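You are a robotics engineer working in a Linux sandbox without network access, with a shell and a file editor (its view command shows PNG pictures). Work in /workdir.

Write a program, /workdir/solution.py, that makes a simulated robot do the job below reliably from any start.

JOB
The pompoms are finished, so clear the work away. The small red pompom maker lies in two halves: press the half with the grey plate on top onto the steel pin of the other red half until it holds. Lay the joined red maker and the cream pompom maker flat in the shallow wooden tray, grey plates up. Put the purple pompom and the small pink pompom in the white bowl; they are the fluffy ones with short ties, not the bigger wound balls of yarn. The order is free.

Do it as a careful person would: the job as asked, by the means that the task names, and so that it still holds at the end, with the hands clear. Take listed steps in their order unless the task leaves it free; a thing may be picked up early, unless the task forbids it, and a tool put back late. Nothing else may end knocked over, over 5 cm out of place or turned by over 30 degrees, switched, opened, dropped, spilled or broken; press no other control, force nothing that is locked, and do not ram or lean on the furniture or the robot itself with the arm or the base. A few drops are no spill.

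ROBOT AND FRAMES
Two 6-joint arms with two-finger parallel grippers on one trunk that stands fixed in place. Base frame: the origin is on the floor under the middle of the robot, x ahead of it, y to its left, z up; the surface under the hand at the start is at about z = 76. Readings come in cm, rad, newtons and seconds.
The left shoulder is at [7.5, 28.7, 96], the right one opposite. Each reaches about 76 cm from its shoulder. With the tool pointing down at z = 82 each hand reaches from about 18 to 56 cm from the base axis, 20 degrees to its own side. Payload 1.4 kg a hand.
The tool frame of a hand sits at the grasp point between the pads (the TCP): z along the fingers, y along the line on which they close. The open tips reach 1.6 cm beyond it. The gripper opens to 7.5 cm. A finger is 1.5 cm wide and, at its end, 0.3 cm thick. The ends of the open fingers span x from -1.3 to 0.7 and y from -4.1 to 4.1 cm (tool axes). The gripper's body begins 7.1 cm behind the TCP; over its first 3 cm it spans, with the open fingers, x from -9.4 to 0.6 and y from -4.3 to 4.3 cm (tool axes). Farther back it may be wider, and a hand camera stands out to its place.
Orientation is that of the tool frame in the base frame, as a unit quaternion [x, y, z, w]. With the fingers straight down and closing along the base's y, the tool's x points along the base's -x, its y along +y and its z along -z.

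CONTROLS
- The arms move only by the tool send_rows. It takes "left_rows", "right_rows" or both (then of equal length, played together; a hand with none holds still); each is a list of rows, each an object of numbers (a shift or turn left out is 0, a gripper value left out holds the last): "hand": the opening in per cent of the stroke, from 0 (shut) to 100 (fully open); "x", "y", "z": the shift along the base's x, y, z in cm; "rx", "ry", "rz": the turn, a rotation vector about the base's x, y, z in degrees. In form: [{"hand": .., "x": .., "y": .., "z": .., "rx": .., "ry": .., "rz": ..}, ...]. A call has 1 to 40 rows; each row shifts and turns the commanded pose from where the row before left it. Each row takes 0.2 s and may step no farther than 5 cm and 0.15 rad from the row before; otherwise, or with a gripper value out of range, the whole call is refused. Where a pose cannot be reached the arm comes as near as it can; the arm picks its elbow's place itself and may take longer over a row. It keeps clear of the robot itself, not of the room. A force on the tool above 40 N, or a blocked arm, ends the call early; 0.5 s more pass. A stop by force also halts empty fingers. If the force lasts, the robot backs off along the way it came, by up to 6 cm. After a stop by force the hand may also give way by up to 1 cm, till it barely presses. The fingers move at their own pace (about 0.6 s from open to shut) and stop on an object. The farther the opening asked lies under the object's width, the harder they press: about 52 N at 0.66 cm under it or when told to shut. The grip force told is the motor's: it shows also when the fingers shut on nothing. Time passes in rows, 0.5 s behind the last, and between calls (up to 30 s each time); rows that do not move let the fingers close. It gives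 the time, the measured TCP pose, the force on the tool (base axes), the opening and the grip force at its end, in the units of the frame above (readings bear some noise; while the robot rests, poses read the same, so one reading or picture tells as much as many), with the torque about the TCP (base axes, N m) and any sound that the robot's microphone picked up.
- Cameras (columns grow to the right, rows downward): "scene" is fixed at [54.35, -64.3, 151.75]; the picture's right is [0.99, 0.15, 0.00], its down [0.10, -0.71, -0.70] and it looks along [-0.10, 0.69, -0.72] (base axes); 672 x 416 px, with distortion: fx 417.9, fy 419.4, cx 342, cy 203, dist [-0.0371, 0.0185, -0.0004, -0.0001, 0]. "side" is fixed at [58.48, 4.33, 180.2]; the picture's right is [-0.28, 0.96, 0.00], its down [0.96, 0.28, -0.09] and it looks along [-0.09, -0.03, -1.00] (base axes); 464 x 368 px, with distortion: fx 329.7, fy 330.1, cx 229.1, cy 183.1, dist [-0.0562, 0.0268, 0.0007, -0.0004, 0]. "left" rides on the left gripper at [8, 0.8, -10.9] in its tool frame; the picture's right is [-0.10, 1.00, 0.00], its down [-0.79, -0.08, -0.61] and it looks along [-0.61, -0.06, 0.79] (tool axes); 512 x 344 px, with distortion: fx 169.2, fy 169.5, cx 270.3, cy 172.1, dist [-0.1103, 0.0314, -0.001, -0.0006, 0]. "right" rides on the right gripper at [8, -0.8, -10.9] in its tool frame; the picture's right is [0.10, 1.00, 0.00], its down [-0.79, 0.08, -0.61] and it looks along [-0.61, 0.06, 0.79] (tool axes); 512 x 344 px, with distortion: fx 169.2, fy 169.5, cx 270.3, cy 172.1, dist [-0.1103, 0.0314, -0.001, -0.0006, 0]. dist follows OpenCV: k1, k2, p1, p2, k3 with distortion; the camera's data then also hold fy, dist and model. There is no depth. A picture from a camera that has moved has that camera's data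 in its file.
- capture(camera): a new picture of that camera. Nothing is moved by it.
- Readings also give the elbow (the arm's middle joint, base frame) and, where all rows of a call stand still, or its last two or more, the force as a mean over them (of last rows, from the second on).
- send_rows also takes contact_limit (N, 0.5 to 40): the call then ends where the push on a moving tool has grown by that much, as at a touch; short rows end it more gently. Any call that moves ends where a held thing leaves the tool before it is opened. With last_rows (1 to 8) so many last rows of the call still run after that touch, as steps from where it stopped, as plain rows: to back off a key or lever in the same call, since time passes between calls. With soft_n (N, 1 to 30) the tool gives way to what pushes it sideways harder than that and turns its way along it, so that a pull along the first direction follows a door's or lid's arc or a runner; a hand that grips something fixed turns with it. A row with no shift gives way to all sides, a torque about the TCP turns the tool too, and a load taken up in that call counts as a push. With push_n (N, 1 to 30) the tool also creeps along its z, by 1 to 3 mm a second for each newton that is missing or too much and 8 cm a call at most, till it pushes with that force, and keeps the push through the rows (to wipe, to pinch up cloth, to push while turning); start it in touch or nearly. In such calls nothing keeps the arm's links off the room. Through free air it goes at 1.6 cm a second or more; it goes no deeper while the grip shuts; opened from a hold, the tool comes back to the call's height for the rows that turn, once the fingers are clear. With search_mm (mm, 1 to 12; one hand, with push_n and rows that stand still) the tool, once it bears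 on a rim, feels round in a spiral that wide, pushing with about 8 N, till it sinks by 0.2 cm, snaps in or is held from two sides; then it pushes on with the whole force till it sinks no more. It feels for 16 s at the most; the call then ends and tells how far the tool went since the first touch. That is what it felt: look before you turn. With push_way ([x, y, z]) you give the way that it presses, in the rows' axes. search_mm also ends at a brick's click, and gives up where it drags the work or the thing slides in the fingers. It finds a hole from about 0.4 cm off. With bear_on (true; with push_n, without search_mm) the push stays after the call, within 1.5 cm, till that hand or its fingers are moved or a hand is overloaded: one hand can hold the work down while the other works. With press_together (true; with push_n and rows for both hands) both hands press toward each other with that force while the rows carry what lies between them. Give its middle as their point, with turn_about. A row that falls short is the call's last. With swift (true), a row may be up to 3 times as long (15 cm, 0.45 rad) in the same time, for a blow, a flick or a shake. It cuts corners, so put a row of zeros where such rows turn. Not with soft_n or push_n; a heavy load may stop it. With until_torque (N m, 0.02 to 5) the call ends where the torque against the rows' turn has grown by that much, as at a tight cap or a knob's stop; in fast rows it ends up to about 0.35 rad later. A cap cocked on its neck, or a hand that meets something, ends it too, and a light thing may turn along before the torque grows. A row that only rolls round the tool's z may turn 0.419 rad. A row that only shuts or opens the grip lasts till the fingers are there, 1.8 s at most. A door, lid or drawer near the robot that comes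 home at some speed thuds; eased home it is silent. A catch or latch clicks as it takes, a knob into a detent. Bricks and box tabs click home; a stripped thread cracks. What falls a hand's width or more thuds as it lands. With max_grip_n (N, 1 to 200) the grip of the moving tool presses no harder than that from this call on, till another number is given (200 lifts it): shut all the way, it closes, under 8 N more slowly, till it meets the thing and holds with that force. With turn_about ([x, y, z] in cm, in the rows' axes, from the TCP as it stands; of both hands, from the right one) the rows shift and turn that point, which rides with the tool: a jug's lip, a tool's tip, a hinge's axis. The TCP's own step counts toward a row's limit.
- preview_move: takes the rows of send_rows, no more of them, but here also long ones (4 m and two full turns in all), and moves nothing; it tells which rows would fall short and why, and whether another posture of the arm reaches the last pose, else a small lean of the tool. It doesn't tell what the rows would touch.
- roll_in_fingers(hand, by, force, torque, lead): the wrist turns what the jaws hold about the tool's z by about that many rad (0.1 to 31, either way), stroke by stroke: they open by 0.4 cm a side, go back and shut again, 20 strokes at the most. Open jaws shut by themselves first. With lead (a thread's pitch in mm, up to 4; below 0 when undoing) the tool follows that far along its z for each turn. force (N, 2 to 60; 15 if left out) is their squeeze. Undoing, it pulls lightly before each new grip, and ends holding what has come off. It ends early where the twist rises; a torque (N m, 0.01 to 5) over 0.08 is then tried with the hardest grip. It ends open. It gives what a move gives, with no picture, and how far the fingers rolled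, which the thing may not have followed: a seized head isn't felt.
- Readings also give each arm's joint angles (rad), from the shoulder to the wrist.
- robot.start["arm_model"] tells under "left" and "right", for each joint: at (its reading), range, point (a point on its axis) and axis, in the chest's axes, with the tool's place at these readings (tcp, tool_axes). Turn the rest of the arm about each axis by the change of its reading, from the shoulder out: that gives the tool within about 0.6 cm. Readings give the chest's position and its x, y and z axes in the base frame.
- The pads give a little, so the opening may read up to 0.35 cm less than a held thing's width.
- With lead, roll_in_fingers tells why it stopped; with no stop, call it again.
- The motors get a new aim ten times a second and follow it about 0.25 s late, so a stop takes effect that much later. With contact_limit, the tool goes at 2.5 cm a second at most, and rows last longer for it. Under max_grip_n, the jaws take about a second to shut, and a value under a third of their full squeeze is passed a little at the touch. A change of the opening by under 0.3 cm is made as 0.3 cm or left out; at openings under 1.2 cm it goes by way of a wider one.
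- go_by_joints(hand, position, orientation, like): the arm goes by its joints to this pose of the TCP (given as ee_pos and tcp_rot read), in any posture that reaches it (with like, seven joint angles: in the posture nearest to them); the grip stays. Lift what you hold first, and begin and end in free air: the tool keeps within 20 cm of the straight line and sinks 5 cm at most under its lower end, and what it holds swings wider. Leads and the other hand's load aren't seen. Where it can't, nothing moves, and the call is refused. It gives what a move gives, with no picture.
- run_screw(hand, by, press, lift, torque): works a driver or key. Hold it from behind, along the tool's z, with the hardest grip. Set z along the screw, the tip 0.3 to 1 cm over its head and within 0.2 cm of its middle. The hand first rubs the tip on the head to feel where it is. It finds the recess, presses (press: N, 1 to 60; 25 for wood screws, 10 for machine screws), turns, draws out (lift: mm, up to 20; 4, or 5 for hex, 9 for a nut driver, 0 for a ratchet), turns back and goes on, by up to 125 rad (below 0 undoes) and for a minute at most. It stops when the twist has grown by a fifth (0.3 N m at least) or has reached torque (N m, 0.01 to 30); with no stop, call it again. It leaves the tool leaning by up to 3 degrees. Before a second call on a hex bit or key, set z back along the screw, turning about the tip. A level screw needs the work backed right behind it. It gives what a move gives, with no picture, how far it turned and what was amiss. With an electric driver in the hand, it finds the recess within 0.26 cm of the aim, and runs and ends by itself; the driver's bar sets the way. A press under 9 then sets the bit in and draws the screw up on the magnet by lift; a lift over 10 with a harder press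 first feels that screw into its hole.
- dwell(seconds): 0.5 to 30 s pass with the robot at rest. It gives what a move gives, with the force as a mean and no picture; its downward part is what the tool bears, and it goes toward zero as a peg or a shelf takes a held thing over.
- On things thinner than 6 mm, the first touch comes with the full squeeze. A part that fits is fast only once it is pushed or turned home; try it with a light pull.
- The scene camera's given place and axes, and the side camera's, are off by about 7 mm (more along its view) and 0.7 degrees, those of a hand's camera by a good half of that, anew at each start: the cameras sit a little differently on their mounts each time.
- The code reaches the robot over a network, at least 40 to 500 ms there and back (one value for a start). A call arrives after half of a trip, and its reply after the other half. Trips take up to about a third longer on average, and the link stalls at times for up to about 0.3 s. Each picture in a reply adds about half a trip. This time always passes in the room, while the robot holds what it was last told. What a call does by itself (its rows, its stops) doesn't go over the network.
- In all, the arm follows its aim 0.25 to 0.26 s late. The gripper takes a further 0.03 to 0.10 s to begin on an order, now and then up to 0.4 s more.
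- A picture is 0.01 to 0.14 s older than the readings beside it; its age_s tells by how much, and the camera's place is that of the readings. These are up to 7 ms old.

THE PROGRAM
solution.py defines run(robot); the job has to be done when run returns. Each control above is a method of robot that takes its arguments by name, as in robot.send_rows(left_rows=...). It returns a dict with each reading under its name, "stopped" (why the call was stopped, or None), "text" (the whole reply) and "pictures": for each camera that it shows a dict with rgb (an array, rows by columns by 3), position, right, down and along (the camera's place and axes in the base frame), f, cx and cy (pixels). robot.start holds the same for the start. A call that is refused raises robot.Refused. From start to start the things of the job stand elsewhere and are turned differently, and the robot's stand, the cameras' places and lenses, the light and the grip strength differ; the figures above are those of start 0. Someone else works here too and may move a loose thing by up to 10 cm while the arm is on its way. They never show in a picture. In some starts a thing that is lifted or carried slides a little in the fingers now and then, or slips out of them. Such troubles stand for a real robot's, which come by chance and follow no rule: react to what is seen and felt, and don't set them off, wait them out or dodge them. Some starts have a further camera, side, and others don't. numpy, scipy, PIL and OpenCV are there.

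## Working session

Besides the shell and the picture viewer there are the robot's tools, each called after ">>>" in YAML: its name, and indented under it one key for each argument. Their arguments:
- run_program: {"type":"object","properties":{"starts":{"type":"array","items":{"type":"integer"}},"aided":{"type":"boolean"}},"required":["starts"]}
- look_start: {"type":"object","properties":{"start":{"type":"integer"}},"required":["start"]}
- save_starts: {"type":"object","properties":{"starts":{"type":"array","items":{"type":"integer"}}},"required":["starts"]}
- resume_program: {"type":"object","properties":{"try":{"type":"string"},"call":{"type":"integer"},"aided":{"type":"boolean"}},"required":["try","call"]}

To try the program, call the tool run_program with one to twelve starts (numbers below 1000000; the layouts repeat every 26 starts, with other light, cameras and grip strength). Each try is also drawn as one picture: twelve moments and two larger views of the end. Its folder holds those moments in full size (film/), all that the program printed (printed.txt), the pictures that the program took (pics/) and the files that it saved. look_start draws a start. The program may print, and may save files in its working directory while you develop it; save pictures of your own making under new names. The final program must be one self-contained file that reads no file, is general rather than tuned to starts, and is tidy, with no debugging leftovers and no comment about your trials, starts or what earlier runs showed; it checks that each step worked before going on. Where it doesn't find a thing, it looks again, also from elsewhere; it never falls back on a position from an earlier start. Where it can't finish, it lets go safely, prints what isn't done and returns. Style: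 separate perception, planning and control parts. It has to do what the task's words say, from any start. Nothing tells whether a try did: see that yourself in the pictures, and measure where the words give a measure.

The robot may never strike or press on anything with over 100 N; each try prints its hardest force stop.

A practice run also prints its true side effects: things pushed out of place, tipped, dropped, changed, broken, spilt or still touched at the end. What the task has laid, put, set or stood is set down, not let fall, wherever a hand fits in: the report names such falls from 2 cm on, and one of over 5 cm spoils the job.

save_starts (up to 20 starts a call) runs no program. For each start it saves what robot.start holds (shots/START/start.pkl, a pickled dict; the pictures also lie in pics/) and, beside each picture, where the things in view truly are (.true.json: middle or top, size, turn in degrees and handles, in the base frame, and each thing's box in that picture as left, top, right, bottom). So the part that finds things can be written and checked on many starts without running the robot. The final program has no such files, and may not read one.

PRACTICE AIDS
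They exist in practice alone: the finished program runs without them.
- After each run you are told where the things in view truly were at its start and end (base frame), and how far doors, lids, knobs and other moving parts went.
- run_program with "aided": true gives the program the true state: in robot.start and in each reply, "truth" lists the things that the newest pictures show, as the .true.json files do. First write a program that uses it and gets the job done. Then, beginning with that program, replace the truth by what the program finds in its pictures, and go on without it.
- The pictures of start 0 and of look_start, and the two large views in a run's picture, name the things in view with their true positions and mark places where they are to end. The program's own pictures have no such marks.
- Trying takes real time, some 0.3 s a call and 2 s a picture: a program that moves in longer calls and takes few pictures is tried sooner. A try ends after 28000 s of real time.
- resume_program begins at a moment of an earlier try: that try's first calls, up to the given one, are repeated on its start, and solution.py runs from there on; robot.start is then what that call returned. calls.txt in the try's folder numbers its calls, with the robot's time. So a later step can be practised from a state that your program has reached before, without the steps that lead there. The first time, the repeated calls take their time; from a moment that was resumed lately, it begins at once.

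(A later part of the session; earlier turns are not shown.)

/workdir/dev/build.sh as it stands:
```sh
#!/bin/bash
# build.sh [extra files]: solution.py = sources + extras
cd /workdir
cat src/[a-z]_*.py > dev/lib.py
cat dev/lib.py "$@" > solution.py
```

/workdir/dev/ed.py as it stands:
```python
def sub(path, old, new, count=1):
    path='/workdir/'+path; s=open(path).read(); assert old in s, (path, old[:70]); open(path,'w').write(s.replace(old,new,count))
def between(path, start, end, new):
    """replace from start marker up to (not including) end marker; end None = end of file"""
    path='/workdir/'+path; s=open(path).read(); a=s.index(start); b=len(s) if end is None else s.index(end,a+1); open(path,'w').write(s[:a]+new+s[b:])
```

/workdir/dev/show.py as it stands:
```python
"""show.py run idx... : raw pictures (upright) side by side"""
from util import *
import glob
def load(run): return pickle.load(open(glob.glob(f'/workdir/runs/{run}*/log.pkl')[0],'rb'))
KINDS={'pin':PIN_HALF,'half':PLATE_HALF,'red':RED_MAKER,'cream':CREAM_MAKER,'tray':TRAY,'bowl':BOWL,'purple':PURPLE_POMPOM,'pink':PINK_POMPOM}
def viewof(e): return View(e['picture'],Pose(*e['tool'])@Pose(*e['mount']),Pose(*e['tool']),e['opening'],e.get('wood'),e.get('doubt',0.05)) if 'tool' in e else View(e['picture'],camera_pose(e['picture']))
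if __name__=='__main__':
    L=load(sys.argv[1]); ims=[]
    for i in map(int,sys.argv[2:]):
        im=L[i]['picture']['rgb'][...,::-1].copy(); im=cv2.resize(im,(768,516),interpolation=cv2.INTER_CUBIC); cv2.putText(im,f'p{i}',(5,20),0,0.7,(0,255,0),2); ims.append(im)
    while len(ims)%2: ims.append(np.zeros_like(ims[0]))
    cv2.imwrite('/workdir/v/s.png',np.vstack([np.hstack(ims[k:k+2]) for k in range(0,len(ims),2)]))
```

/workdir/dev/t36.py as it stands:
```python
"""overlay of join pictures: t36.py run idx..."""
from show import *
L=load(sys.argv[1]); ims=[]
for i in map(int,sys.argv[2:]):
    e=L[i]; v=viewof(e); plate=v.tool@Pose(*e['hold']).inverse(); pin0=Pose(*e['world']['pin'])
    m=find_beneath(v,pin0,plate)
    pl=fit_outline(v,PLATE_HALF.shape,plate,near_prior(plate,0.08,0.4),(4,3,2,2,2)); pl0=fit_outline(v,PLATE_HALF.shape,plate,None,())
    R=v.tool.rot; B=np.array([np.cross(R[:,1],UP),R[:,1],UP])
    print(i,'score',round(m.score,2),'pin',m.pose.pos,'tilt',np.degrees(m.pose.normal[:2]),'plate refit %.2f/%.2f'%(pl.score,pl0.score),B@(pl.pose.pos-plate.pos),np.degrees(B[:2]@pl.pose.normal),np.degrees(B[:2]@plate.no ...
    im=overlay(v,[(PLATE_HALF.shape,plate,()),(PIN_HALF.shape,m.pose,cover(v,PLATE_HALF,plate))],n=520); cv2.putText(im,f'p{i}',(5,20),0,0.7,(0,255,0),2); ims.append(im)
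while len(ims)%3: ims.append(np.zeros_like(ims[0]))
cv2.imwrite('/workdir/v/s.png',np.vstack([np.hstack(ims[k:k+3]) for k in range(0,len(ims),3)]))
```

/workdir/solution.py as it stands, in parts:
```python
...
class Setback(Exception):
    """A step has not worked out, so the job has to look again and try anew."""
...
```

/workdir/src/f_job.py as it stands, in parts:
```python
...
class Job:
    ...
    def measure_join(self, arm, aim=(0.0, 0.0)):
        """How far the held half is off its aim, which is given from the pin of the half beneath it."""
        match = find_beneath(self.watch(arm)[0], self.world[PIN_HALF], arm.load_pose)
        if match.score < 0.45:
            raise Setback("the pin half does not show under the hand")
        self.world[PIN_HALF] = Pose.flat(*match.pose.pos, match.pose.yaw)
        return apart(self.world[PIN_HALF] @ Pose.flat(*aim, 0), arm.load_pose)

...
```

```bash
cd /workdir; cat dev/trace.py; grep -n "^def \|^class \|    def " src/c_perception.py src/d_planning.py src/e_control.py
```

```text
# ---------------------------------------------------------------- dev tracing
import pickle, time, traceback, sys
np.set_printoptions(precision=2, suppress=True, linewidth=200)
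LOG = []; TRUTH = {}; CALLS = [0]; TRACE = open('trace.txt', 'w')
def say(*a): print(*a, file=TRACE, flush=True)
def _truth(r):
    for t in r.get('truth') or []:
        n = t['name']; k = None
        if n == 'pompom maker' and t['size'][0] < 8: k = 'pin'
        elif n == 'pompom maker half' and t['size'][0] < 8: k = 'half'
        elif n == 'pompom maker half' and t['size'][0] < 10.5: k = 'cream'
        elif n == 'wooden tray' and 'centre' in t: k = 'tray'
        elif n == 'bowl': k = 'bowl'
        elif n == 'pompom':
            c = np.array(t['corners']); k = 'purple' if np.linalg.norm(c[0] - c[2]) > 5.4 else 'pink'
        if k: TRUTH[k] = t
KEY = {PIN_HALF: 'pin', PLATE_HALF: 'half', RED_MAKER: 'pin', CREAM_MAKER: 'cream', TRAY: 'tray', BOWL: 'bowl', PURPLE_POMPOM: 'purple', PINK_POMPOM: 'pink'}
SHORT = {**KEY, RED_MAKER: 'red'}
def _tp(kind):
    t = TRUTH.get(KEY[kind])
    return np.array(t.get('centre', t.get('top'))) if t else None
def _te(kind, pose):
    t = _tp(kind)
    return '' if t is None else f'err {(pose.pos - t)[:2].round(1)}'
class Spy:
    def __init__(s, robot): s.r = robot; s.start = robot.start; s.Refused = robot.Refused
    def capture(s, camera):
        r = s.r.capture(camera=camera); CALLS[0] += 1; TRUTH.clear() if camera != 'side' else None; _truth(r)
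        LOG.append(dict(call=CALLS[0], camera=camera, picture=r['pictures'][camera], truth=dict(TRUTH))); return r
    def send_rows(s, **kw):
        r = s.r.send_rows(**kw); CALLS[0] += 1
        extra = [l for l in r['text'].split('\n') if l and not l.startswith(('left_', 'right_', 'chest', 'time_s', 'left joints', 'right joints', 'truth', 'stops so far'))]
        if extra: say(f'   #{CALLS[0]} TEXT', [e[:260] for e in extra])
        return r
    def go_by_joints(s, **kw):
        try: r = s.r.go_by_joints(**kw)
        except Exception as e: say('   GO REFUSED', str(e)[:200]); raise
        CALLS[0] += 1; say(f'   #{CALLS[0]} GO', kw['position'], r[kw['hand'] + '_ee_pos'], r['stopped']); return r
    def __getattr__(s, n): return getattr(s.r, n)
def _wrap(owner, name, after):
    f = getattr(owner, name) if isinstance(owner, type) else owner[name]
    def g(*a, **k):
        out = f(*a, **k); after(out, *a, **k); return out
    setattr(owner, name, g) if isinstance(owner, type) else owner.__setitem__(name, g)
MOVES = open('moves.txt', 'w')
def _sent(arm, what):
    r = arm.reading; s = arm.side
    print(CALLS[0], s[0], what, 'pos', arm.pose.pos, 'lag', arm.lag, np.degrees(rotation_vector(arm.pose.rot @ arm.command.rot.T)).round(1), 'F', r[s + '_contact_force'], 'w', arm.opening, r[s + '_grip_force'], 't', r['time_s'], file=MOVES, flush=True)
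def _caller():
    f = sys._getframe(3); n = []
    while f and len(n) < 2:
        if f.f_code.co_name not in ('g', 'nudge', '<lambda>'): n.append(f.f_code.co_name)
        f = f.f_back
    return '<'.join(n)
_wrap(Arm, 'follow', lambda o, arm, p, stride: _sent(arm, _caller()))
_wrap(Arm, 'open', lambda o, arm, *a: _sent(arm, 'open'))
_wrap(Arm, 'look', lambda v, arm: LOG[-1].update(tool=(v.tool.rot, v.tool.pos), mount=(arm.mount.rot, arm.mount.pos), wood=arm.wood, doubt=v.tilt_doubt, opening=arm.opening, load=arm.load and SHORT[arm.load], hold=arm.hold and (arm.hold.rot, arm.hold.pos), world={SHORT[k]: (p.rot, p.pos) for k, p in JOB[0].world.items()}))
G = globals(); JOB = []
def _at(): return f'   #{CALLS[0]} p{len(LOG)-1}'
def _near(o, v, kind, e, *a):
    if sys._getframe(3).f_code.co_name == 'sight_neighbours': return
    say(_at(), 'see', SHORT[kind], 'NONE' if o is None else f'{o.score:.2f} s{o.seen_share:.1f} {o.pose.pos} d {(o.pose.pos - e.pos).round(1)} tilt {np.degrees(rotation_vector(o.turn))[:2].round(1)} {_te(kind, o.pose)}')
_wrap(G, 'find_near', _near)
_correct = Scene.correct
def _corr(sc, kind, pose):
    if sys._getframe(1).f_code.co_name == 'sight_neighbours' and length(pose.pos - sc.world[kind].pos) > 1.5: say(_at(), 'nb ', SHORT[kind], f'{pose.pos} d {(pose.pos - sc.world[kind].pos).round(1)} {_te(kind, pose)}')
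    _correct(sc, kind, pose)
Scene.correct = _corr
def _hold(o, v, kind, h):
    if o is None or length(o.pos - h.pos) > 0.01: say(_at(), 'hold', SHORT[kind], 'NONE' if o is None else f'{o.inverse().pos} d {o.inverse().pos - h.inverse().pos} turn {np.degrees(rotation_vector(o.rot.T @ h.rot)).round(1)}')
_wrap(G, 'find_hold', _hold)
def _beneath(m, v, pin, plate):
    rel = m.pose.inverse() @ plate; t = (_tp(PLATE_HALF) - _tp(PIN_HALF)) if 'pin' in TRUTH and 'half' in TRUTH else None
    say(_at(), f'beneath {m.score:.2f} rel {uprighting(m.pose.normal) @ m.pose.rot @ rel.pos} tilt {np.degrees(m.pose.normal[:2]).round(1)} toolz {v.tool.pos[2]:.2f} true {t} tilt {TRUTH.get("half", {}).get("tilt")}')
_wrap(G, 'find_beneath', _beneath)
def _hangs(o, view, pin, maker):
    say(_at(), 'left behind', o, 'table %.2f' % share_at(view, view.project(pin(lathe([(1.2, 1.5), (1.6, 1.5), (2.0, 1.5)]))), "red", cover(view, RED_MAKER, maker), unseen=-1), 'true', (_tp(PLATE_HALF) - _tp(PIN_HALF)) if 'pin' in TRUTH and 'half' in TRUTH else None)
_wrap(G, 'is_left_behind', _hangs)
_wrap(G, 'find_in_bowl', lambda o, v, kind, b: say(_at(), 'inbowl', SHORT[kind], o and f'{(o.pos - b.pos).round(1)} {_te(kind, o)}'))
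_wrap(Scene, 'survey', lambda o, sc, pics: say(f'#{CALLS[0]} p{len(LOG)-1} SURVEY', ' '.join(f'{SHORT[k]}:' + ('MISSING' if k in o else f'{sc.world[k].pos[:2].round(1)}' + ('' if _tp(k) is None else f'e{length((sc.world[k].pos - _tp(k))[:2]):.1f}')) for k in [TRAY, BOWL] + sc.loose), {n: sc.camera_error(n)[:2].round(1).tolist() for n in pics}))
_wrap(Scene, 'discover', lambda o, sc, v, kind: say(_at(), 'discover', SHORT[kind], o and sc.world[kind].pos))
_wrap(G, 'choose_errand', lambda o, r, w, kind, *b: say('ERRAND', SHORT[kind], o and (SHORT[o.kind], 'relay' if o.taker else 'direct')))
_wrap(G, 'choose_onward', lambda o, *a: say('ONWARD', 'relay' if o.taker else 'direct'))
_wrap(Job, 'hover_over', lambda o, job, e: say(f'   #{CALLS[0]} grasp', o[0].side, f'lean {np.degrees(np.arccos(-o[1].rot[2, 2])):.0f} az {np.degrees(heading((job.world[e.kind] @ o[1]).rot[:, 1])) - 90:.0f}'))
_wrap(Job, 'carry', lambda o, job, arm, e: say(f'   #{CALLS[0]} place {o.berth.pos} cost {o.cost:.1f} lean {np.degrees(np.arccos(-o.tool.rot[2, 2])):.0f}'))
_wrap(Job, 'thread', lambda o, job, arm: say(f'   #{CALLS[0]} threaded True {(job.world[PIN_HALF].inverse() @ arm.load_pose).pos}'))
_wrap(Job, 'check', lambda o, job, *k: say(f'   #{CALLS[0]} CHECK', [SHORT[x] for x in k], o))
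_wrap(Arm, 'shut', lambda o, arm, f: say(f'   #{CALLS[0]} shut w {arm.opening} F {arm.reading[arm.side + "_grip_force"]}'))
_wrap(Arm, 'lower', lambda o, arm, t, **k: (o or length(arm.pose.pos - t.pos) > 0.35) and say(f'   #{CALLS[0]} lowered, borne {o} off {arm.pose.pos - t.pos} lag {arm.lag[2]:.1f}'))
_wrap(Arm, 'press_down', lambda o, arm, f: say(f'   #{CALLS[0]} pressed snap={arm.heard_snap} z {arm.pose.pos[2]}'))
_wrap(Job, '__init__', lambda o, job, r: JOB.append(job))
_si = Setback.__init__
def _setback(self, *a): _si(self, *a); say(f'   #{CALLS[0]} SETBACK', *a)
Setback.__init__ = _setback
_run = run
def run(robot):
    t0 = time.process_time()
    try: _run(Spy(robot))
    except Exception: traceback.print_exc(file=sys.stdout)
    finally: pickle.dump(LOG, open('log.pkl', 'wb')); print('calls', CALLS[0], 'pictures', len(LOG), 'time', max(a.reading['time_s'] for a in JOB[0].arms.values()) if JOB else 0, 'cpu %.0f' % (time.process_time() - t0))
src/c_perception.py:6:def camera_pose(picture):
src/c_perception.py:11:class View:
src/c_perception.py:14:    def __init__(self, picture, camera, tool=None, opening=FULL_OPENING, wood=None, tilt_doubt=0.005):
src/c_perception.py:31:    def level(self, turn):
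src/c_perception.py:36:    def _wood_colour(self, known):
src/c_perception.py:51:    def project(self, points):
src/c_perception.py:61:    def rays(self, pixels):
src/c_perception.py:66:    def on_plane(self, pixels, z):
src/c_perception.py:70:    def scale(self, point):
src/c_perception.py:74:    def shows(self, pixels):
src/c_perception.py:79:    def sample(self, pixels):
src/c_perception.py:85:def ramp(value, zero, one):
src/c_perception.py:89:def colour_share(channels, colour):
src/c_perception.py:110:class Hull:
src/c_perception.py:113:    def __init__(self, view, points):
src/c_perception.py:123:    def distance(self, pixels):
src/c_perception.py:126:    def samples(self, spacing):
src/c_perception.py:136:class Outline:
src/c_perception.py:145:def trace_pieces(view, pieces, pose, spacing):
src/c_perception.py:168:def trace_strips(view, strips, pose):
src/c_perception.py:182:def trace(view, shape, pose, hidden_by=(), spacing=1.5):
src/c_perception.py:191:def find_edges(view, outline, reach, blur):
src/c_perception.py:205:class Match:
src/c_perception.py:213:def fit_outline(view, shape, pose, prior, reaches, hidden_by=(), roughness=0.12):
src/c_perception.py:225:        def errors(step, base):
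src/c_perception.py:246:def find_mount(picture, tool, opening):
src/c_perception.py:254:def near_prior(expected, turn, shift):
src/c_perception.py:259:def align_roughly(view, kind, pose, span, yaws, hidden_by=()):
src/c_perception.py:281:def resting_prior(view, start):
src/c_perception.py:289:class Sighting:
src/c_perception.py:297:def share_at(view, pixels, colour, hidden_by=(), unseen=1.0):
src/c_perception.py:304:def colour_fit(view, kind, pose, hidden_by=()):
src/c_perception.py:310:def confinement(view, kind, pose, hidden_by=()):
src/c_perception.py:318:def match_resting(view, kind, guess, yaws, hidden_by=(), wary=False):
src/c_perception.py:343:class TopView:
src/c_perception.py:348:    def __init__(self, view, height):
src/c_perception.py:356:    def mean_in_ring(self, values, inner, outer):
src/c_perception.py:364:    def peaks(self, response, least, apart, count):
src/c_perception.py:372:def blob_guesses(view, kind):
src/c_perception.py:381:def ball_guesses(view, kind):
src/c_perception.py:396:def tray_guesses(view):
src/c_perception.py:418:def search(view, kind, hidden_by=()):
src/c_perception.py:428:def refind(view, kind, expected, hidden_by=()):
src/c_perception.py:434:def find_near(view, kind, expected, hidden_by=()):
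src/c_perception.py:449:def most_likely(views, kind, weight, least):
src/c_perception.py:453:    def backing(pose):
src/c_perception.py:457:    def worth(pose):
src/c_perception.py:460:    def slant(pair):
src/c_perception.py:471:def bareness(views):
src/c_perception.py:478:def cover(view, kind, pose):
src/c_perception.py:483:def find_in_bowl(view, kind, bowl):
src/c_perception.py:498:def find_hold(view, kind, hold):
src/c_perception.py:513:def find_beneath(view, pin, plate):
src/c_perception.py:519:def is_left_behind(view, pin, maker):
src/c_perception.py:525:def is_half_only(kind, pose, floor):
src/c_perception.py:530:def is_stacked(world):
src/c_perception.py:534:def without(world, *kinds):
src/c_perception.py:538:class Scene:
src/c_perception.py:541:    def __init__(self, bases):
src/c_perception.py:553:    def loose(self):
src/c_perception.py:556:    def contents(self, home):
src/c_perception.py:559:    def place(self, kind, pose):
src/c_perception.py:566:    def merge_halves(self, pose, joined):
src/c_perception.py:576:    def part_halves(self, pose):
src/c_perception.py:583:    def doubt(self, kind):
src/c_perception.py:586:    def credit(self, kind, pose):
src/c_perception.py:595:    def camera_error(self, name):
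src/c_perception.py:598:    def survey(self, pictures):
src/c_perception.py:613:    def has_moved(self, kind, pose, distance):
src/c_perception.py:619:    def discover(self, view, kind):
src/c_perception.py:626:    def correct(self, kind, pose):
src/c_perception.py:636:    def sight(self, view, kind, hidden_by=()):
src/c_perception.py:640:    def sight_neighbours(self, view, known, hidden_by):
src/c_perception.py:650:    def seems_home(self, kind):
src/c_perception.py:656:    def take_stock(self, view, kind):
src/d_planning.py:14:def tool_rotation(azimuth, lean):
src/d_planning.py:19:def stack(poses):
src/d_planning.py:23:class Reach:
src/d_planning.py:30:    def __init__(self, start, side):
src/d_planning.py:47:    def level_axes(self, point):
src/d_planning.py:52:    def skew(self, point):
src/d_planning.py:57:    def _angles(self, rots, places):
src/d_planning.py:72:    def slack(self, rots, places):
src/d_planning.py:77:    def confine(self, aim):
src/d_planning.py:86:    def distance(self, point):
src/d_planning.py:89:    def sag(self, point):
src/d_planning.py:93:    def stiffness(self, point):
src/d_planning.py:97:    def pose(self, radius, bearing, z, lean):
src/d_planning.py:101:def gap(kind, pose, points):
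src/d_planning.py:118:def clearance(rots, places, points, obstacles):
src/d_planning.py:125:def height_over_table(rots, places, points):
src/d_planning.py:129:def hand_points(opening):
src/d_planning.py:141:def camera_points():
src/d_planning.py:146:def body_points(kind):
src/d_planning.py:153:def loose_opening(kind):
src/d_planning.py:158:def shortage(value, wanted):
src/d_planning.py:162:def posture_costs(reach, tools, opening, obstacles, lean_weight=3.0):
src/d_planning.py:175:def pressing_costs(reach, tools, opening, obstacles):
src/d_planning.py:181:def make_hold(kind, azimuth, lean, shortfall=0.0):
src/d_planning.py:190:def possible_holds(kind):
src/d_planning.py:201:class Berths:
src/d_planning.py:208:def free_berths(world, kind, host, poses, costs, wanted, least):
src/d_planning.py:215:def tray_berths(world, kind):
src/d_planning.py:223:def rest_height(world, kind, point):
src/d_planning.py:237:def bowl_berths(world, kind):
src/d_planning.py:249:def pin_berths(world):
src/d_planning.py:254:def table_berths(world, kind, taker, bareness):
src/d_planning.py:269:class Placement:
src/d_planning.py:275:def plan_placement(reach, world, kind, hold, berths, near=None):
src/d_planning.py:297:def differences(tools, other):
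src/d_planning.py:303:def change_costs(tools, near, shunned=()):
src/d_planning.py:315:def sight_costs(tools, point, obstacles):
src/d_planning.py:324:class Transfer:
src/d_planning.py:332:def plan_transfer(reaches, world, kind, berths, near, shunned):
src/d_planning.py:351:class Errand:
src/d_planning.py:357:    def berths(self, world):
src/d_planning.py:364:    def plan(self, reaches, world, shunned=(), near=None):
src/d_planning.py:369:class Press:
src/d_planning.py:373:    def plan(self, reaches, world, shunned=(), near=None):
src/d_planning.py:386:def choose_errand(reaches, world, kind, bareness, shunned):
src/d_planning.py:402:def choose_onward(reaches, side, world, kind, hold, bareness):
src/d_planning.py:410:def plan_look(reaches, world, point):
src/d_planning.py:422:def swing_path(reach, start, goal):
src/d_planning.py:440:def plan_route(reach, start, goal, points, obstacles, margin):
src/e_control.py:8:class Setback(Exception):
src/e_control.py:12:class OutOfReach(Setback):
src/e_control.py:16:def steps_between(start, goal, stride):
src/e_control.py:22:def row_between(start, goal):
src/e_control.py:27:class Arm:
src/e_control.py:33:    def __init__(self, robot, side):
src/e_control.py:47:    def pose(self):
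src/e_control.py:52:    def command(self):
src/e_control.py:56:    def lag(self):
src/e_control.py:60:    def push(self):
src/e_control.py:65:    def opening(self):
src/e_control.py:69:    def force(self):
src/e_control.py:73:    def load_pose(self):
src/e_control.py:77:    def forward(self):
src/e_control.py:81:    def grips(self, kind):
src/e_control.py:85:    def picture(self):
src/e_control.py:88:    def look(self):
src/e_control.py:93:    def level(self, turn):
src/e_control.py:98:    def send(self, rows, **options):
src/e_control.py:111:    def aim_anew(self):
src/e_control.py:120:    def follow(self, poses, stride):
src/e_control.py:129:    def nudge(self, shift, turn=(0.0, 0.0, 0.0)):
src/e_control.py:132:    def relax(self):
src/e_control.py:136:    def miss(self, target):
src/e_control.py:139:    def approach(self, target, tolerance=0.25, leeway=0.35):
src/e_control.py:151:    def rise(self, height):
src/e_control.py:157:    def lower(self, target, step=0.3):
src/e_control.py:170:    def press_down(self, most):
src/e_control.py:181:    def travel(self, goal, world):
src/e_control.py:190:    def park(self, world):
src/e_control.py:194:    def open(self, width=FULL_OPENING):
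src/e_control.py:199:    def shut(self, force):
```

```bash
cd /workdir/dev; python3 t36.py 022_start33 13 14; sed -n 495,530p ../src/c_perception.py; sed -n 190,245p ../src/c_perception.py
```

```text
13 score 0.6 pin [39.03 -9.03 75.9 ] tilt [ 0.02 -0.13] plate refit 0.70/0.69 [-0.04  0.01  0.03] [ 1.5  -0.45] [0.31 0.15] true pin [38.9, -8.6, 76.8] half [38.7, -8.5, 80.0]
14 score 0.48 pin [39.04 -8.98 75.93] tilt [ 0.04 -0.02] plate refit 0.72/0.71 [-0.09  0.    0.08] [ 1.48 -0.18] [-0.09  0.15] true pin [38.8, -8.5, 76.8] half [38.8, -8.5, 78.6]
    return Pose.flat(*(bowl.pos[:2] + offset), foot)


def find_hold(view, kind, hold):
    """A maker's hold as the hand's own picture shows it. A slide counts only where it fits clearly better."""
    expected = view.tool @ hold.inverse()
    best = fit_outline(view, kind.shape, expected, None, ())
    slides = [view.tool.rot @ [x, 0, z] for z in (0, 0.8) for x in (0, 0.7, -0.7)] + [-1.5 * UP]
    for slide, reaches, gain in [(0.0, (3, 2, 2), 0.06)] + [(slide, (7, 5, 3, 2, 2), 0.15) for slide in slides]:
        start = expected.shifted(slide)
        match = fit_outline(view, kind.shape, start, near_prior(start, 0.08, 0.4), reaches)
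        if match.score > max(best.score + gain, 0.45):
            best = match
        if best.score > 0.65:
            break
    return best.pose.inverse() @ view.tool


def find_beneath(view, pin, plate):
    """The pin half, mostly hidden by the plate half that is held above it."""
    return fit_outline(view, PIN_HALF.shape, pin, near_prior(pin, 0.02, 0.4), (8, 6, 4, 3, 2, 2),
                       cover(view, PLATE_HALF, plate))


def is_left_behind(view, pin, maker):
    """Whether the pin half still lies on the table, while the hand should have the whole maker."""
    top = view.project(pin(lathe([(1.2, 1.5), (1.6, 1.5), (2.0, 1.5)])))
    return share_at(view, top, "red", cover(view, RED_MAKER, maker), unseen=0.0) > 0.5


def is_half_only(kind, pose, floor):
    """Whether what was taken for the red maker has its plate as low as the plate half alone would."""
    return kind is RED_MAKER and pose.pos[2] < floor - 1.1


def is_stacked(world):

def find_edges(view, outline, reach, blur):
    """For each outline point, how far along its normal the best edge lies (pixels) and how clear it is (0 to 1)."""
    span = max(1, round(2 * blur))
    steps = np.arange(-reach - 1 - span / 2, reach + 1.01 + span / 2, 0.5)
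    values = view.sample(outline.pixels[:, None] + steps[:, None] * outline.normals[:, None])
    profile = np.einsum("nsc,nc->ns", values, outline.edges)
    drop, steps = profile[:, :-2 * span] - profile[:, 2 * span:], steps[span:-span]
    best = 2 + np.argmax((drop * np.exp(-0.5 * (steps / reach) ** 2))[:, 2:-2], axis=1)
    around = np.take_along_axis(drop, best[:, None] + np.arange(-2, 3), axis=1)
    weights = np.maximum(around - 0.35 * around[:, 2:3], 0) + 1e-9
    return steps[best] + weights @ np.linspace(-1, 1, 5) / weights.sum(axis=1), around[:, 2].clip(0, 1)


@dataclass
class Match:
    """How well an outline lies on the picture's edges, on the whole and in its weakest fifth."""
    pose: Pose
    score: float = 0.0
    weakest: float = 0.0
    seen_share: float = 0.0


def fit_outline(view, shape, pose, prior, reaches, hidden_by=(), roughness=0.12):
    """Move the pose till the outline lies on the picture's edges. prior(pose) gives further errors, in deviations."""
    slack = max(0.8, roughness * min(view.scale(pose.pos), 15.0))
    for reach in reaches:
        outline = trace(view, shape, pose, hidden_by)
        if len(outline.points) < 12:
            return Match(pose)
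        offsets, clarity = find_edges(view, outline, reach, slack / 3)
        targets = outline.pixels + offsets[:, None] * outline.normals
        local = pose.inverse()(outline.points)
        deviation = max(0.3, reach / 4)

        def errors(step, base):
            moved = base.turned(rotation(step[:3])).shifted(step[3:])
            return np.r_[((view.project(moved(local)) - targets) * outline.normals).sum(axis=1), prior(moved)]

        for _ in range(3):
            now = errors(np.zeros(6), pose)
            slopes = np.array([(errors(1e-4 * axis, pose) - now) / 1e-4 for axis in np.eye(6)]).T
            weights = np.ones(len(now))
            weights[:len(local)] = clarity / (1 + (now[:len(local)] / (1.5 * deviation)) ** 2) / (4 * deviation ** 2)
            weighted = slopes.T * weights
            step = -np.linalg.solve(weighted @ slopes + 1e-3 * np.eye(6), weighted @ now)
            pose = pose.turned(rotation(step[:3])).shifted(step[3:])
    outline = trace(view, shape, pose, hidden_by)
    if len(outline.points) < 12:
        return Match(pose)
    offsets, clarity = find_edges(view, outline, max(2.0, slack), slack / 3)
    hits = (clarity * np.exp(-0.5 * (offsets / slack) ** 2))[np.argsort(heading(outline.points - pose.pos))]
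    fifths = np.convolve(np.tile(hits, 2), np.ones(len(hits) // 5), "valid") / (len(hits) // 5)
    return Match(pose, float(hits.mean()), float(fifths.min()), outline.seen_share)
```

View /workdir/v/s.png

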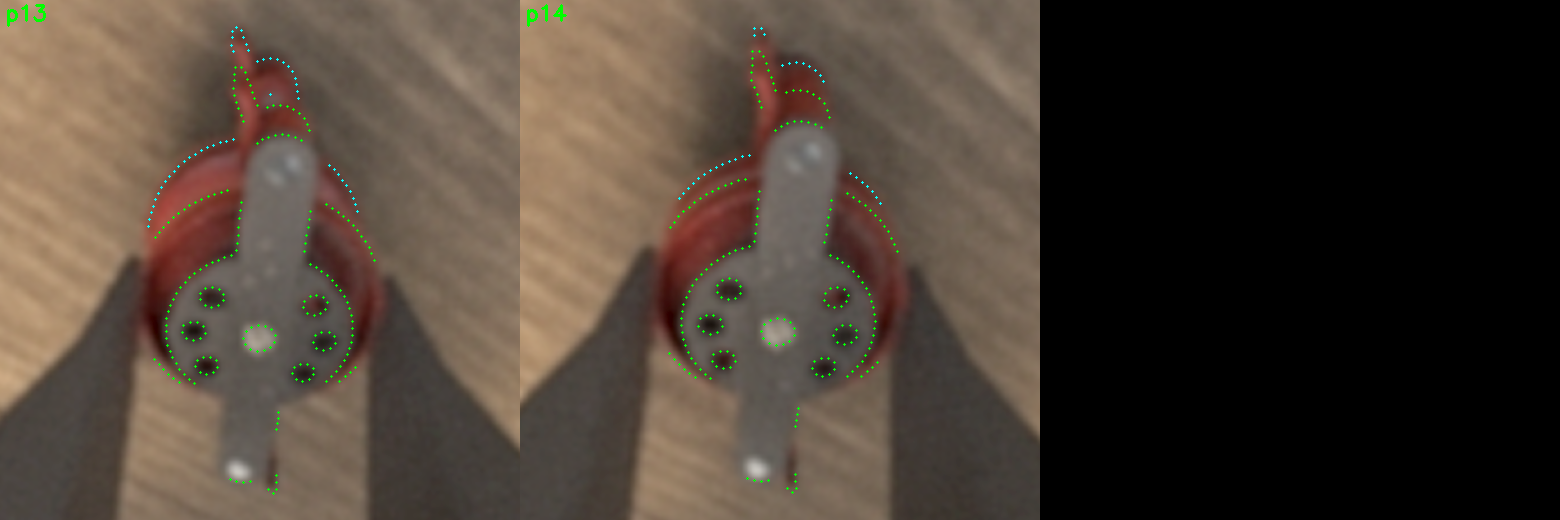

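```bash
cd /workdir/dev && python3 - <<EOF
from ed import *
sub('src/f_job.py', '''        if match.score < 0.45:
            raise Setback("the pin half does not show''', '''        if match.score < 0.3:
            raise Setback("the pin half does not show''')
EOF
cd /workdir; dev/build.sh dev/trace.py; wc -l solution.py
```

```text
2087 solution.py
```

>>> run_program:
  starts: [40,41,42,43,44,45,46,47,48,49,50,51]
  aided: true

```text
start 40: the program ran to its end; ended at 530 s after 367 calls; force stops 0; side effects: none; picture: runs/023_start40/film.png
truly, at the start (base frame, cm): pompom maker middle [41.9, -1.2, 76.8], turned 133.0 degrees; wooden tray top [36.8, 31.7, 76.3], turned 175.0 degrees; pompom middle [65.9, -5.2, 78.6]; bowl top [59.3, -23.4, 76.8], turned -42.0 degrees; pompom middle [53.3, 15.0, 78.0]; red second lower arch middle [41.6, -1.9, 77.1], turned to 0.0 degrees (shut 0.0, open 180.0); pompom maker half middle [41.0, -17.0, 76.8], turned -90.0 degrees; red first lower arch middle [42.2, -0.5, 77.1], turned to 0.0 degrees (shut 0.0, open 180.0); red first upper arch middle [40.3, -17.4, 76.5], turned to 0.0 degrees (shut 0.0, open 180.0); red second upper arch middle [41.7, -16.7, 76.5], turned to 0.0 degrees (shut 0.0, open 180.0); wooden tray middle [36.8, 31.7, 77.5], turned 175.0 degrees; cream first upper arch middle [55.9, 0.7, 78.1], turned to 0.0 degrees (shut 0.0, open 180.0); pompom maker half middle [57.0, 1.0, 78.5], turned -90.0 degrees; cream first lower arch middle [55.9, 0.7, 77.2], turned to 0.0 degrees (shut 0.0, open 180.0); cream second upper arch middle [58.1, 1.3, 78.1], turned to 0.0 degrees (shut 0.0, open 180.0); cream second lower arch middle [58.1, 1.3, 77.2], turned to 0.0 degrees (shut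 0.0, open 180.0)
truly, at the end (base frame, cm): wooden tray top [36.8, 31.7, 76.3], turned 175.0 degrees; pompom middle [61.0, -23.2, 79.6]; bowl top [59.3, -23.4, 76.8], turned -42.0 degrees; pompom middle [56.2, -25.3, 80.1]; pompom maker half middle [31.1, 32.5, 78.9], turned -95.0 degrees; red first upper arch middle [30.4, 32.2, 78.6], turned to 0.0 degrees (shut 0.0, open 180.0); red second upper arch middle [31.8, 32.8, 78.6], turned to -0.0 degrees (shut 0.0, open 180.0); red first lower arch middle [31.8, 32.8, 77.5], turned to -0.0 degrees (shut 0.0, open 180.0); wooden tray middle [36.8, 31.7, 77.5], turned 175.0 degrees; cream first upper arch middle [42.3, 31.4, 78.5], turned to 0.0 degrees (shut 0.0, open 180.0); pompom maker half middle [43.4, 31.0, 78.9], turned -123.0 degrees; cream first lower arch middle [42.3, 31.4, 77.6], turned to 0.0 degrees (shut 0.0, open 180.0); cream second upper arch middle [44.5, 30.7, 78.5], turned to 0.0 degrees (shut 0.0, open 180.0); cream second lower arch middle [44.5, 30.7, 77.6], turned to 0.0 degrees (shut 0.0, open 180.0); orange first upper arch middle [54.9, 45.4, 78.1], turned to 0.0 degrees (shut 0.0, open 180.0); orange first lower arch middle [54.9, 45.4, 77.2], turned to 0.0 degrees (shut 0.0, open 180.0)
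truly, parts that move: red second lower arch turns from 0 (shut) to 180 (open) degrees: 0 at the start, 0 to 0 on the way, 0 at the end; red first lower arch turns from 0 (shut) to 180 (open) degrees: 0 at the start, 0 to 0 on the way, -0 at the end; red first upper arch turns from 0 (shut) to 180 (open) degrees: 0 at the start, 0 to 0 on the way, 0 at the end; red second upper arch turns from 0 (shut) to 180 (open) degrees: 0 at the start, 0 to 0 on the way, -0 at the end; cream first upper arch turns from 0 (shut) to 180 (open) degrees: 0 at the start, 0 to 0 on the way, 0 at the end; cream first lower arch turns from 0 (shut) to 180 (open) degrees: 0 at the start, 0 to 0 on the way, 0 at the end; cream second upper arch turns from 0 (shut) to 180 (open) degrees: 0 at the start, 0 to 0 on the way, 0 at the end; cream second lower arch turns from 0 (shut) to 180 (open) degrees: 0 at the start, 0 to 0 on the way, 0 at the end
Done: both makers lie in the tray and both pompoms in the bowl.
calls 367 pictures 55 time 530.1 cpu 68

start 41: the program ran to its end; ended at 585 s after 409 calls; force stops 0; side effects: none; picture: runs/023_start41/film.png
truly, at the start (base frame, cm): pompom maker middle [41.5, -7.8, 76.8], turned 174.0 degrees; wooden tray top [33.2, 28.8, 76.3], turned -83.0 degrees; pompom middle [65.9, -5.2, 78.6]; bowl top [58.7, -25.2, 76.8], turned -11.0 degrees; pompom middle [53.3, 15.0, 78.0]; wooden tray middle [33.2, 28.8, 77.5], turned -83.0 degrees; red first lower arch middle [41.2, -7.1, 77.1], turned to 0.0 degrees (shut 0.0, open 180.0); red second lower arch middle [41.8, -8.5, 77.1], turned to 0.0 degrees (shut 0.0, open 180.0); cream first upper arch middle [55.9, 0.7, 78.1], turned to 0.0 degrees (shut 0.0, open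 180.0); pompom maker half middle [57.0, 1.0, 78.5], turned -90.0 degrees; pompom tie middle [58.0, 12.3, 76.4]; cream first lower arch middle [55.9, 0.7, 77.2], turned to 0.0 degrees (shut 0.0, open 180.0); cream second upper arch middle [58.1, 1.3, 78.1], turned to 0.0 degrees (shut 0.0, open 180.0); index card middle [52.5, -60.5, 76.1], turned -87.0 degrees; cream second lower arch middle [58.1, 1.3, 77.2], turned to 0.0 degrees (shut 0.0, open 180.0); pompom maker half middle [41.0, -17.0, 76.8], turned -90.0 degrees
truly, at the end (base frame, cm): wooden tray top [33.2, 28.8, 76.3], turned -83.0 degrees; pompom middle [59.5, -25.8, 79.4]; bowl top [58.7, -25.2, 76.8], turned -11.0 degrees; pompom middle [55.1, -23.4, 80.5]; pompom maker half middle [32.2, 34.9, 78.9], turned -52.0 degrees; red second upper arch middle [32.5, 35.6, 78.6], turned to 0.0 degrees (shut 0.0, open 180.0); red first upper arch middle [31.9, 34.2, 78.6], turned to 0.0 degrees (shut 0.0, open 180.0); red second lower arch middle [31.9, 34.2, 77.5], turned to 0.0 degrees (shut 0.0, open 180.0); wooden tray middle [33.2, 28.8, 77.5], turned -83.0 degrees; pompom maker half middle [32.6, 24.2, 78.9], turned -112.0 degrees; cream first upper arch middle [31.4, 24.3, 78.5], turned to 0.0 degrees (shut 0.0, open 180.0); cream first lower arch middle [31.4, 24.3, 77.6], turned to 0.0 degrees (shut 0.0, open 180.0); cream second upper arch middle [33.7, 24.1, 78.5], turned to 0.0 degrees (shut 0.0, open 180.0); cream second lower arch middle [33.7, 24.1, 77.6], turned to 0.0 degrees (shut 0.0, open 180.0); orange first upper arch middle [54.9, 45.4, 78.1], turned to 0.0 degrees (shut 0.0, open 180.0); orange first lower arch middle [54.9, 45.4, 77.2], turned to 0.0 degrees (shut 0.0, open 180.0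)
truly, parts that move: red first lower arch turns from 0 (shut) to 180 (open) degrees: 0 at the start, 0 to 0 on the way, 0 at the end; red second lower arch turns from 0 (shut) to 180 (open) degrees: 0 at the start, 0 to 0 on the way, 0 at the end; cream first upper arch turns from 0 (shut) to 180 (open) degrees: 0 at the start, 0 to 0 on the way, 0 at the end; cream first lower arch turns from 0 (shut) to 180 (open) degrees: 0 at the start, 0 to 0 on the way, 0 at the end; cream second upper arch turns from 0 (shut) to 180 (open) degrees: 0 at the start, 0 to 0 on the way, 0 at the end; cream second lower arch turns from 0 (shut) to 180 (open) degrees: 0 at the start, 0 to 0 on the way, 0 at the end; orange first upper arch turns from 0 (shut) to 180 (open) degrees: 0 at the start, 0 to 0 on the way, 0 at the end; orange first lower arch turns from 0 (shut) to 180 (open) degrees: 0 at the start, 0 to 0 on the way, 0 at the end
Done: both makers lie in the tray and both pompoms in the bowl.
calls 409 pictures 57 time 584.8 cpu 55

start 42: the program ran to its end; ended at 495 s after 327 calls; force stops 0; side effects: none; picture: runs/023_start42/film.png
truly, at the start (base frame, cm): pompom maker middle [36.1, -6.7, 76.8], turned 151.0 degrees; wooden tray top [34.8, 28.5, 76.3], turned -80.0 degrees; pompom maker middle [57.0, 1.0, 76.8], turned -90.0 degrees; pompom middle [65.9, -5.2, 78.6]; bowl top [56.5, -29.2, 76.8], turned -1.0 degrees; pompom middle [53.3, 15.0, 78.0]; red first lower arch middle [36.1, -5.9, 77.1], turned to 0.0 degrees (shut 0.0, open 180.0); wooden tray middle [34.8, 28.5, 77.5], turned -80.0 degrees; red second lower arch middle [36.1, -7.5, 77.1], turned to 0.0 degrees (shut 0.0, open 180.0); index card middle [52.5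, -60.5, 76.1], turned -87.0 degrees; pompom maker half middle [41.0, -17.0, 76.8], turned -90.0 degrees; red first upper arch middle [40.3, -17.4, 76.5], turned to 0.0 degrees (shut 0.0, open 180.0); cream first upper arch middle [55.9, 0.7, 78.1], turned to 0.0 degrees (shut 0.0, open 180.0); pompom maker half middle [57.0, 1.0, 78.5], turned -90.0 degrees; cereal bowl middle [56.5, -29.2, 79.4], turned -1.0 degrees; cream first lower arch middle [55.9, 0.7, 77.2], turned to 0.0 degrees (shut 0.0, open 180.0)
truly, at the end (base frame, cm): pompom maker middle [33.6, 34.8, 77.2], turned 132.0 degrees; wooden tray top [34.8, 28.5, 76.3], turned -80.0 degrees; pompom maker middle [35.9, 22.6, 77.2], turned 39.0 degrees; pompom middle [57.7, -28.2, 79.6]; bowl top [56.5, -29.2, 76.8], turned -1.0 degrees; pompom middle [53.2, -30.8, 80.2]; pompom maker half middle [33.6, 34.8, 78.9], turned -50.0 degrees; red second upper arch middle [33.9, 35.5, 78.6], turned to 0.0 degrees (shut 0.0, open 180.0); red first upper arch middle [33.3, 34.1, 78.6], turned to 0.0 degrees (shut 0.0, open 180.0); red first lower arch middle [33.9, 35.5, 77.5], turned to 0.0 degrees (shut 0.0, open 180.0); red second lower arch middle [33.3, 34.1, 77.5], turned to 0.0 degrees (shut 0.0, open 180.0); wooden tray middle [34.8, 28.5, 77.5], turned -80.0 degrees; cream second upper arch middle [35.0, 23.3, 78.5], turned to 0.0 degrees (shut 0.0, open 180.0); pompom maker half middle [35.9, 22.6, 78.9], turned 39.0 degrees; cream second lower arch middle [35.0, 23.3, 77.6], turned to 0.0 degrees (shut 0.0, open 180.0); cream first upper arch middle [36.8, 22.0, 78.5], turned to 0.0 degrees (shut 0.0, open 180.0)
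truly, parts that move: red first lower arch turns from 0 (shut) to 180 (open) degrees: 0 at the start, 0 to 0 on the way, 0 at the end; red second lower arch turns from 0 (shut) to 180 (open) degrees: 0 at the start, 0 to 0 on the way, 0 at the end; red first upper arch turns from 0 (shut) to 180 (open) degrees: 0 at the start, 0 to 0 on the way, 0 at the end; cream first upper arch turns from 0 (shut) to 180 (open) degrees: 0 at the start, 0 to 0 on the way, 0 at the end; cream first lower arch turns from 0 (shut) to 180 (open) degrees: 0 at the start, 0 to 0 on the way, 0 at the end; orange first upper arch turns from 0 (shut) to 180 (open) degrees: 0 at the start, 0 to 0 on the way, 0 at the end; orange first lower arch turns from 0 (shut) to 180 (open) degrees: 0 at the start, 0 to 0 on the way, 0 at the end; orange second upper arch turns from 0 (shut) to 180 (open) degrees: -0 at the start, -0 to -0 on the way, -0 at the end
Done: both makers lie in the tray and both pompoms in the bowl.
calls 327 pictures 47 time 495.4 cpu 60

start 43: the program ran to its end; ended at 744 s after 424 calls; force stops 0; side effects: none; picture: runs/023_start43/film.png
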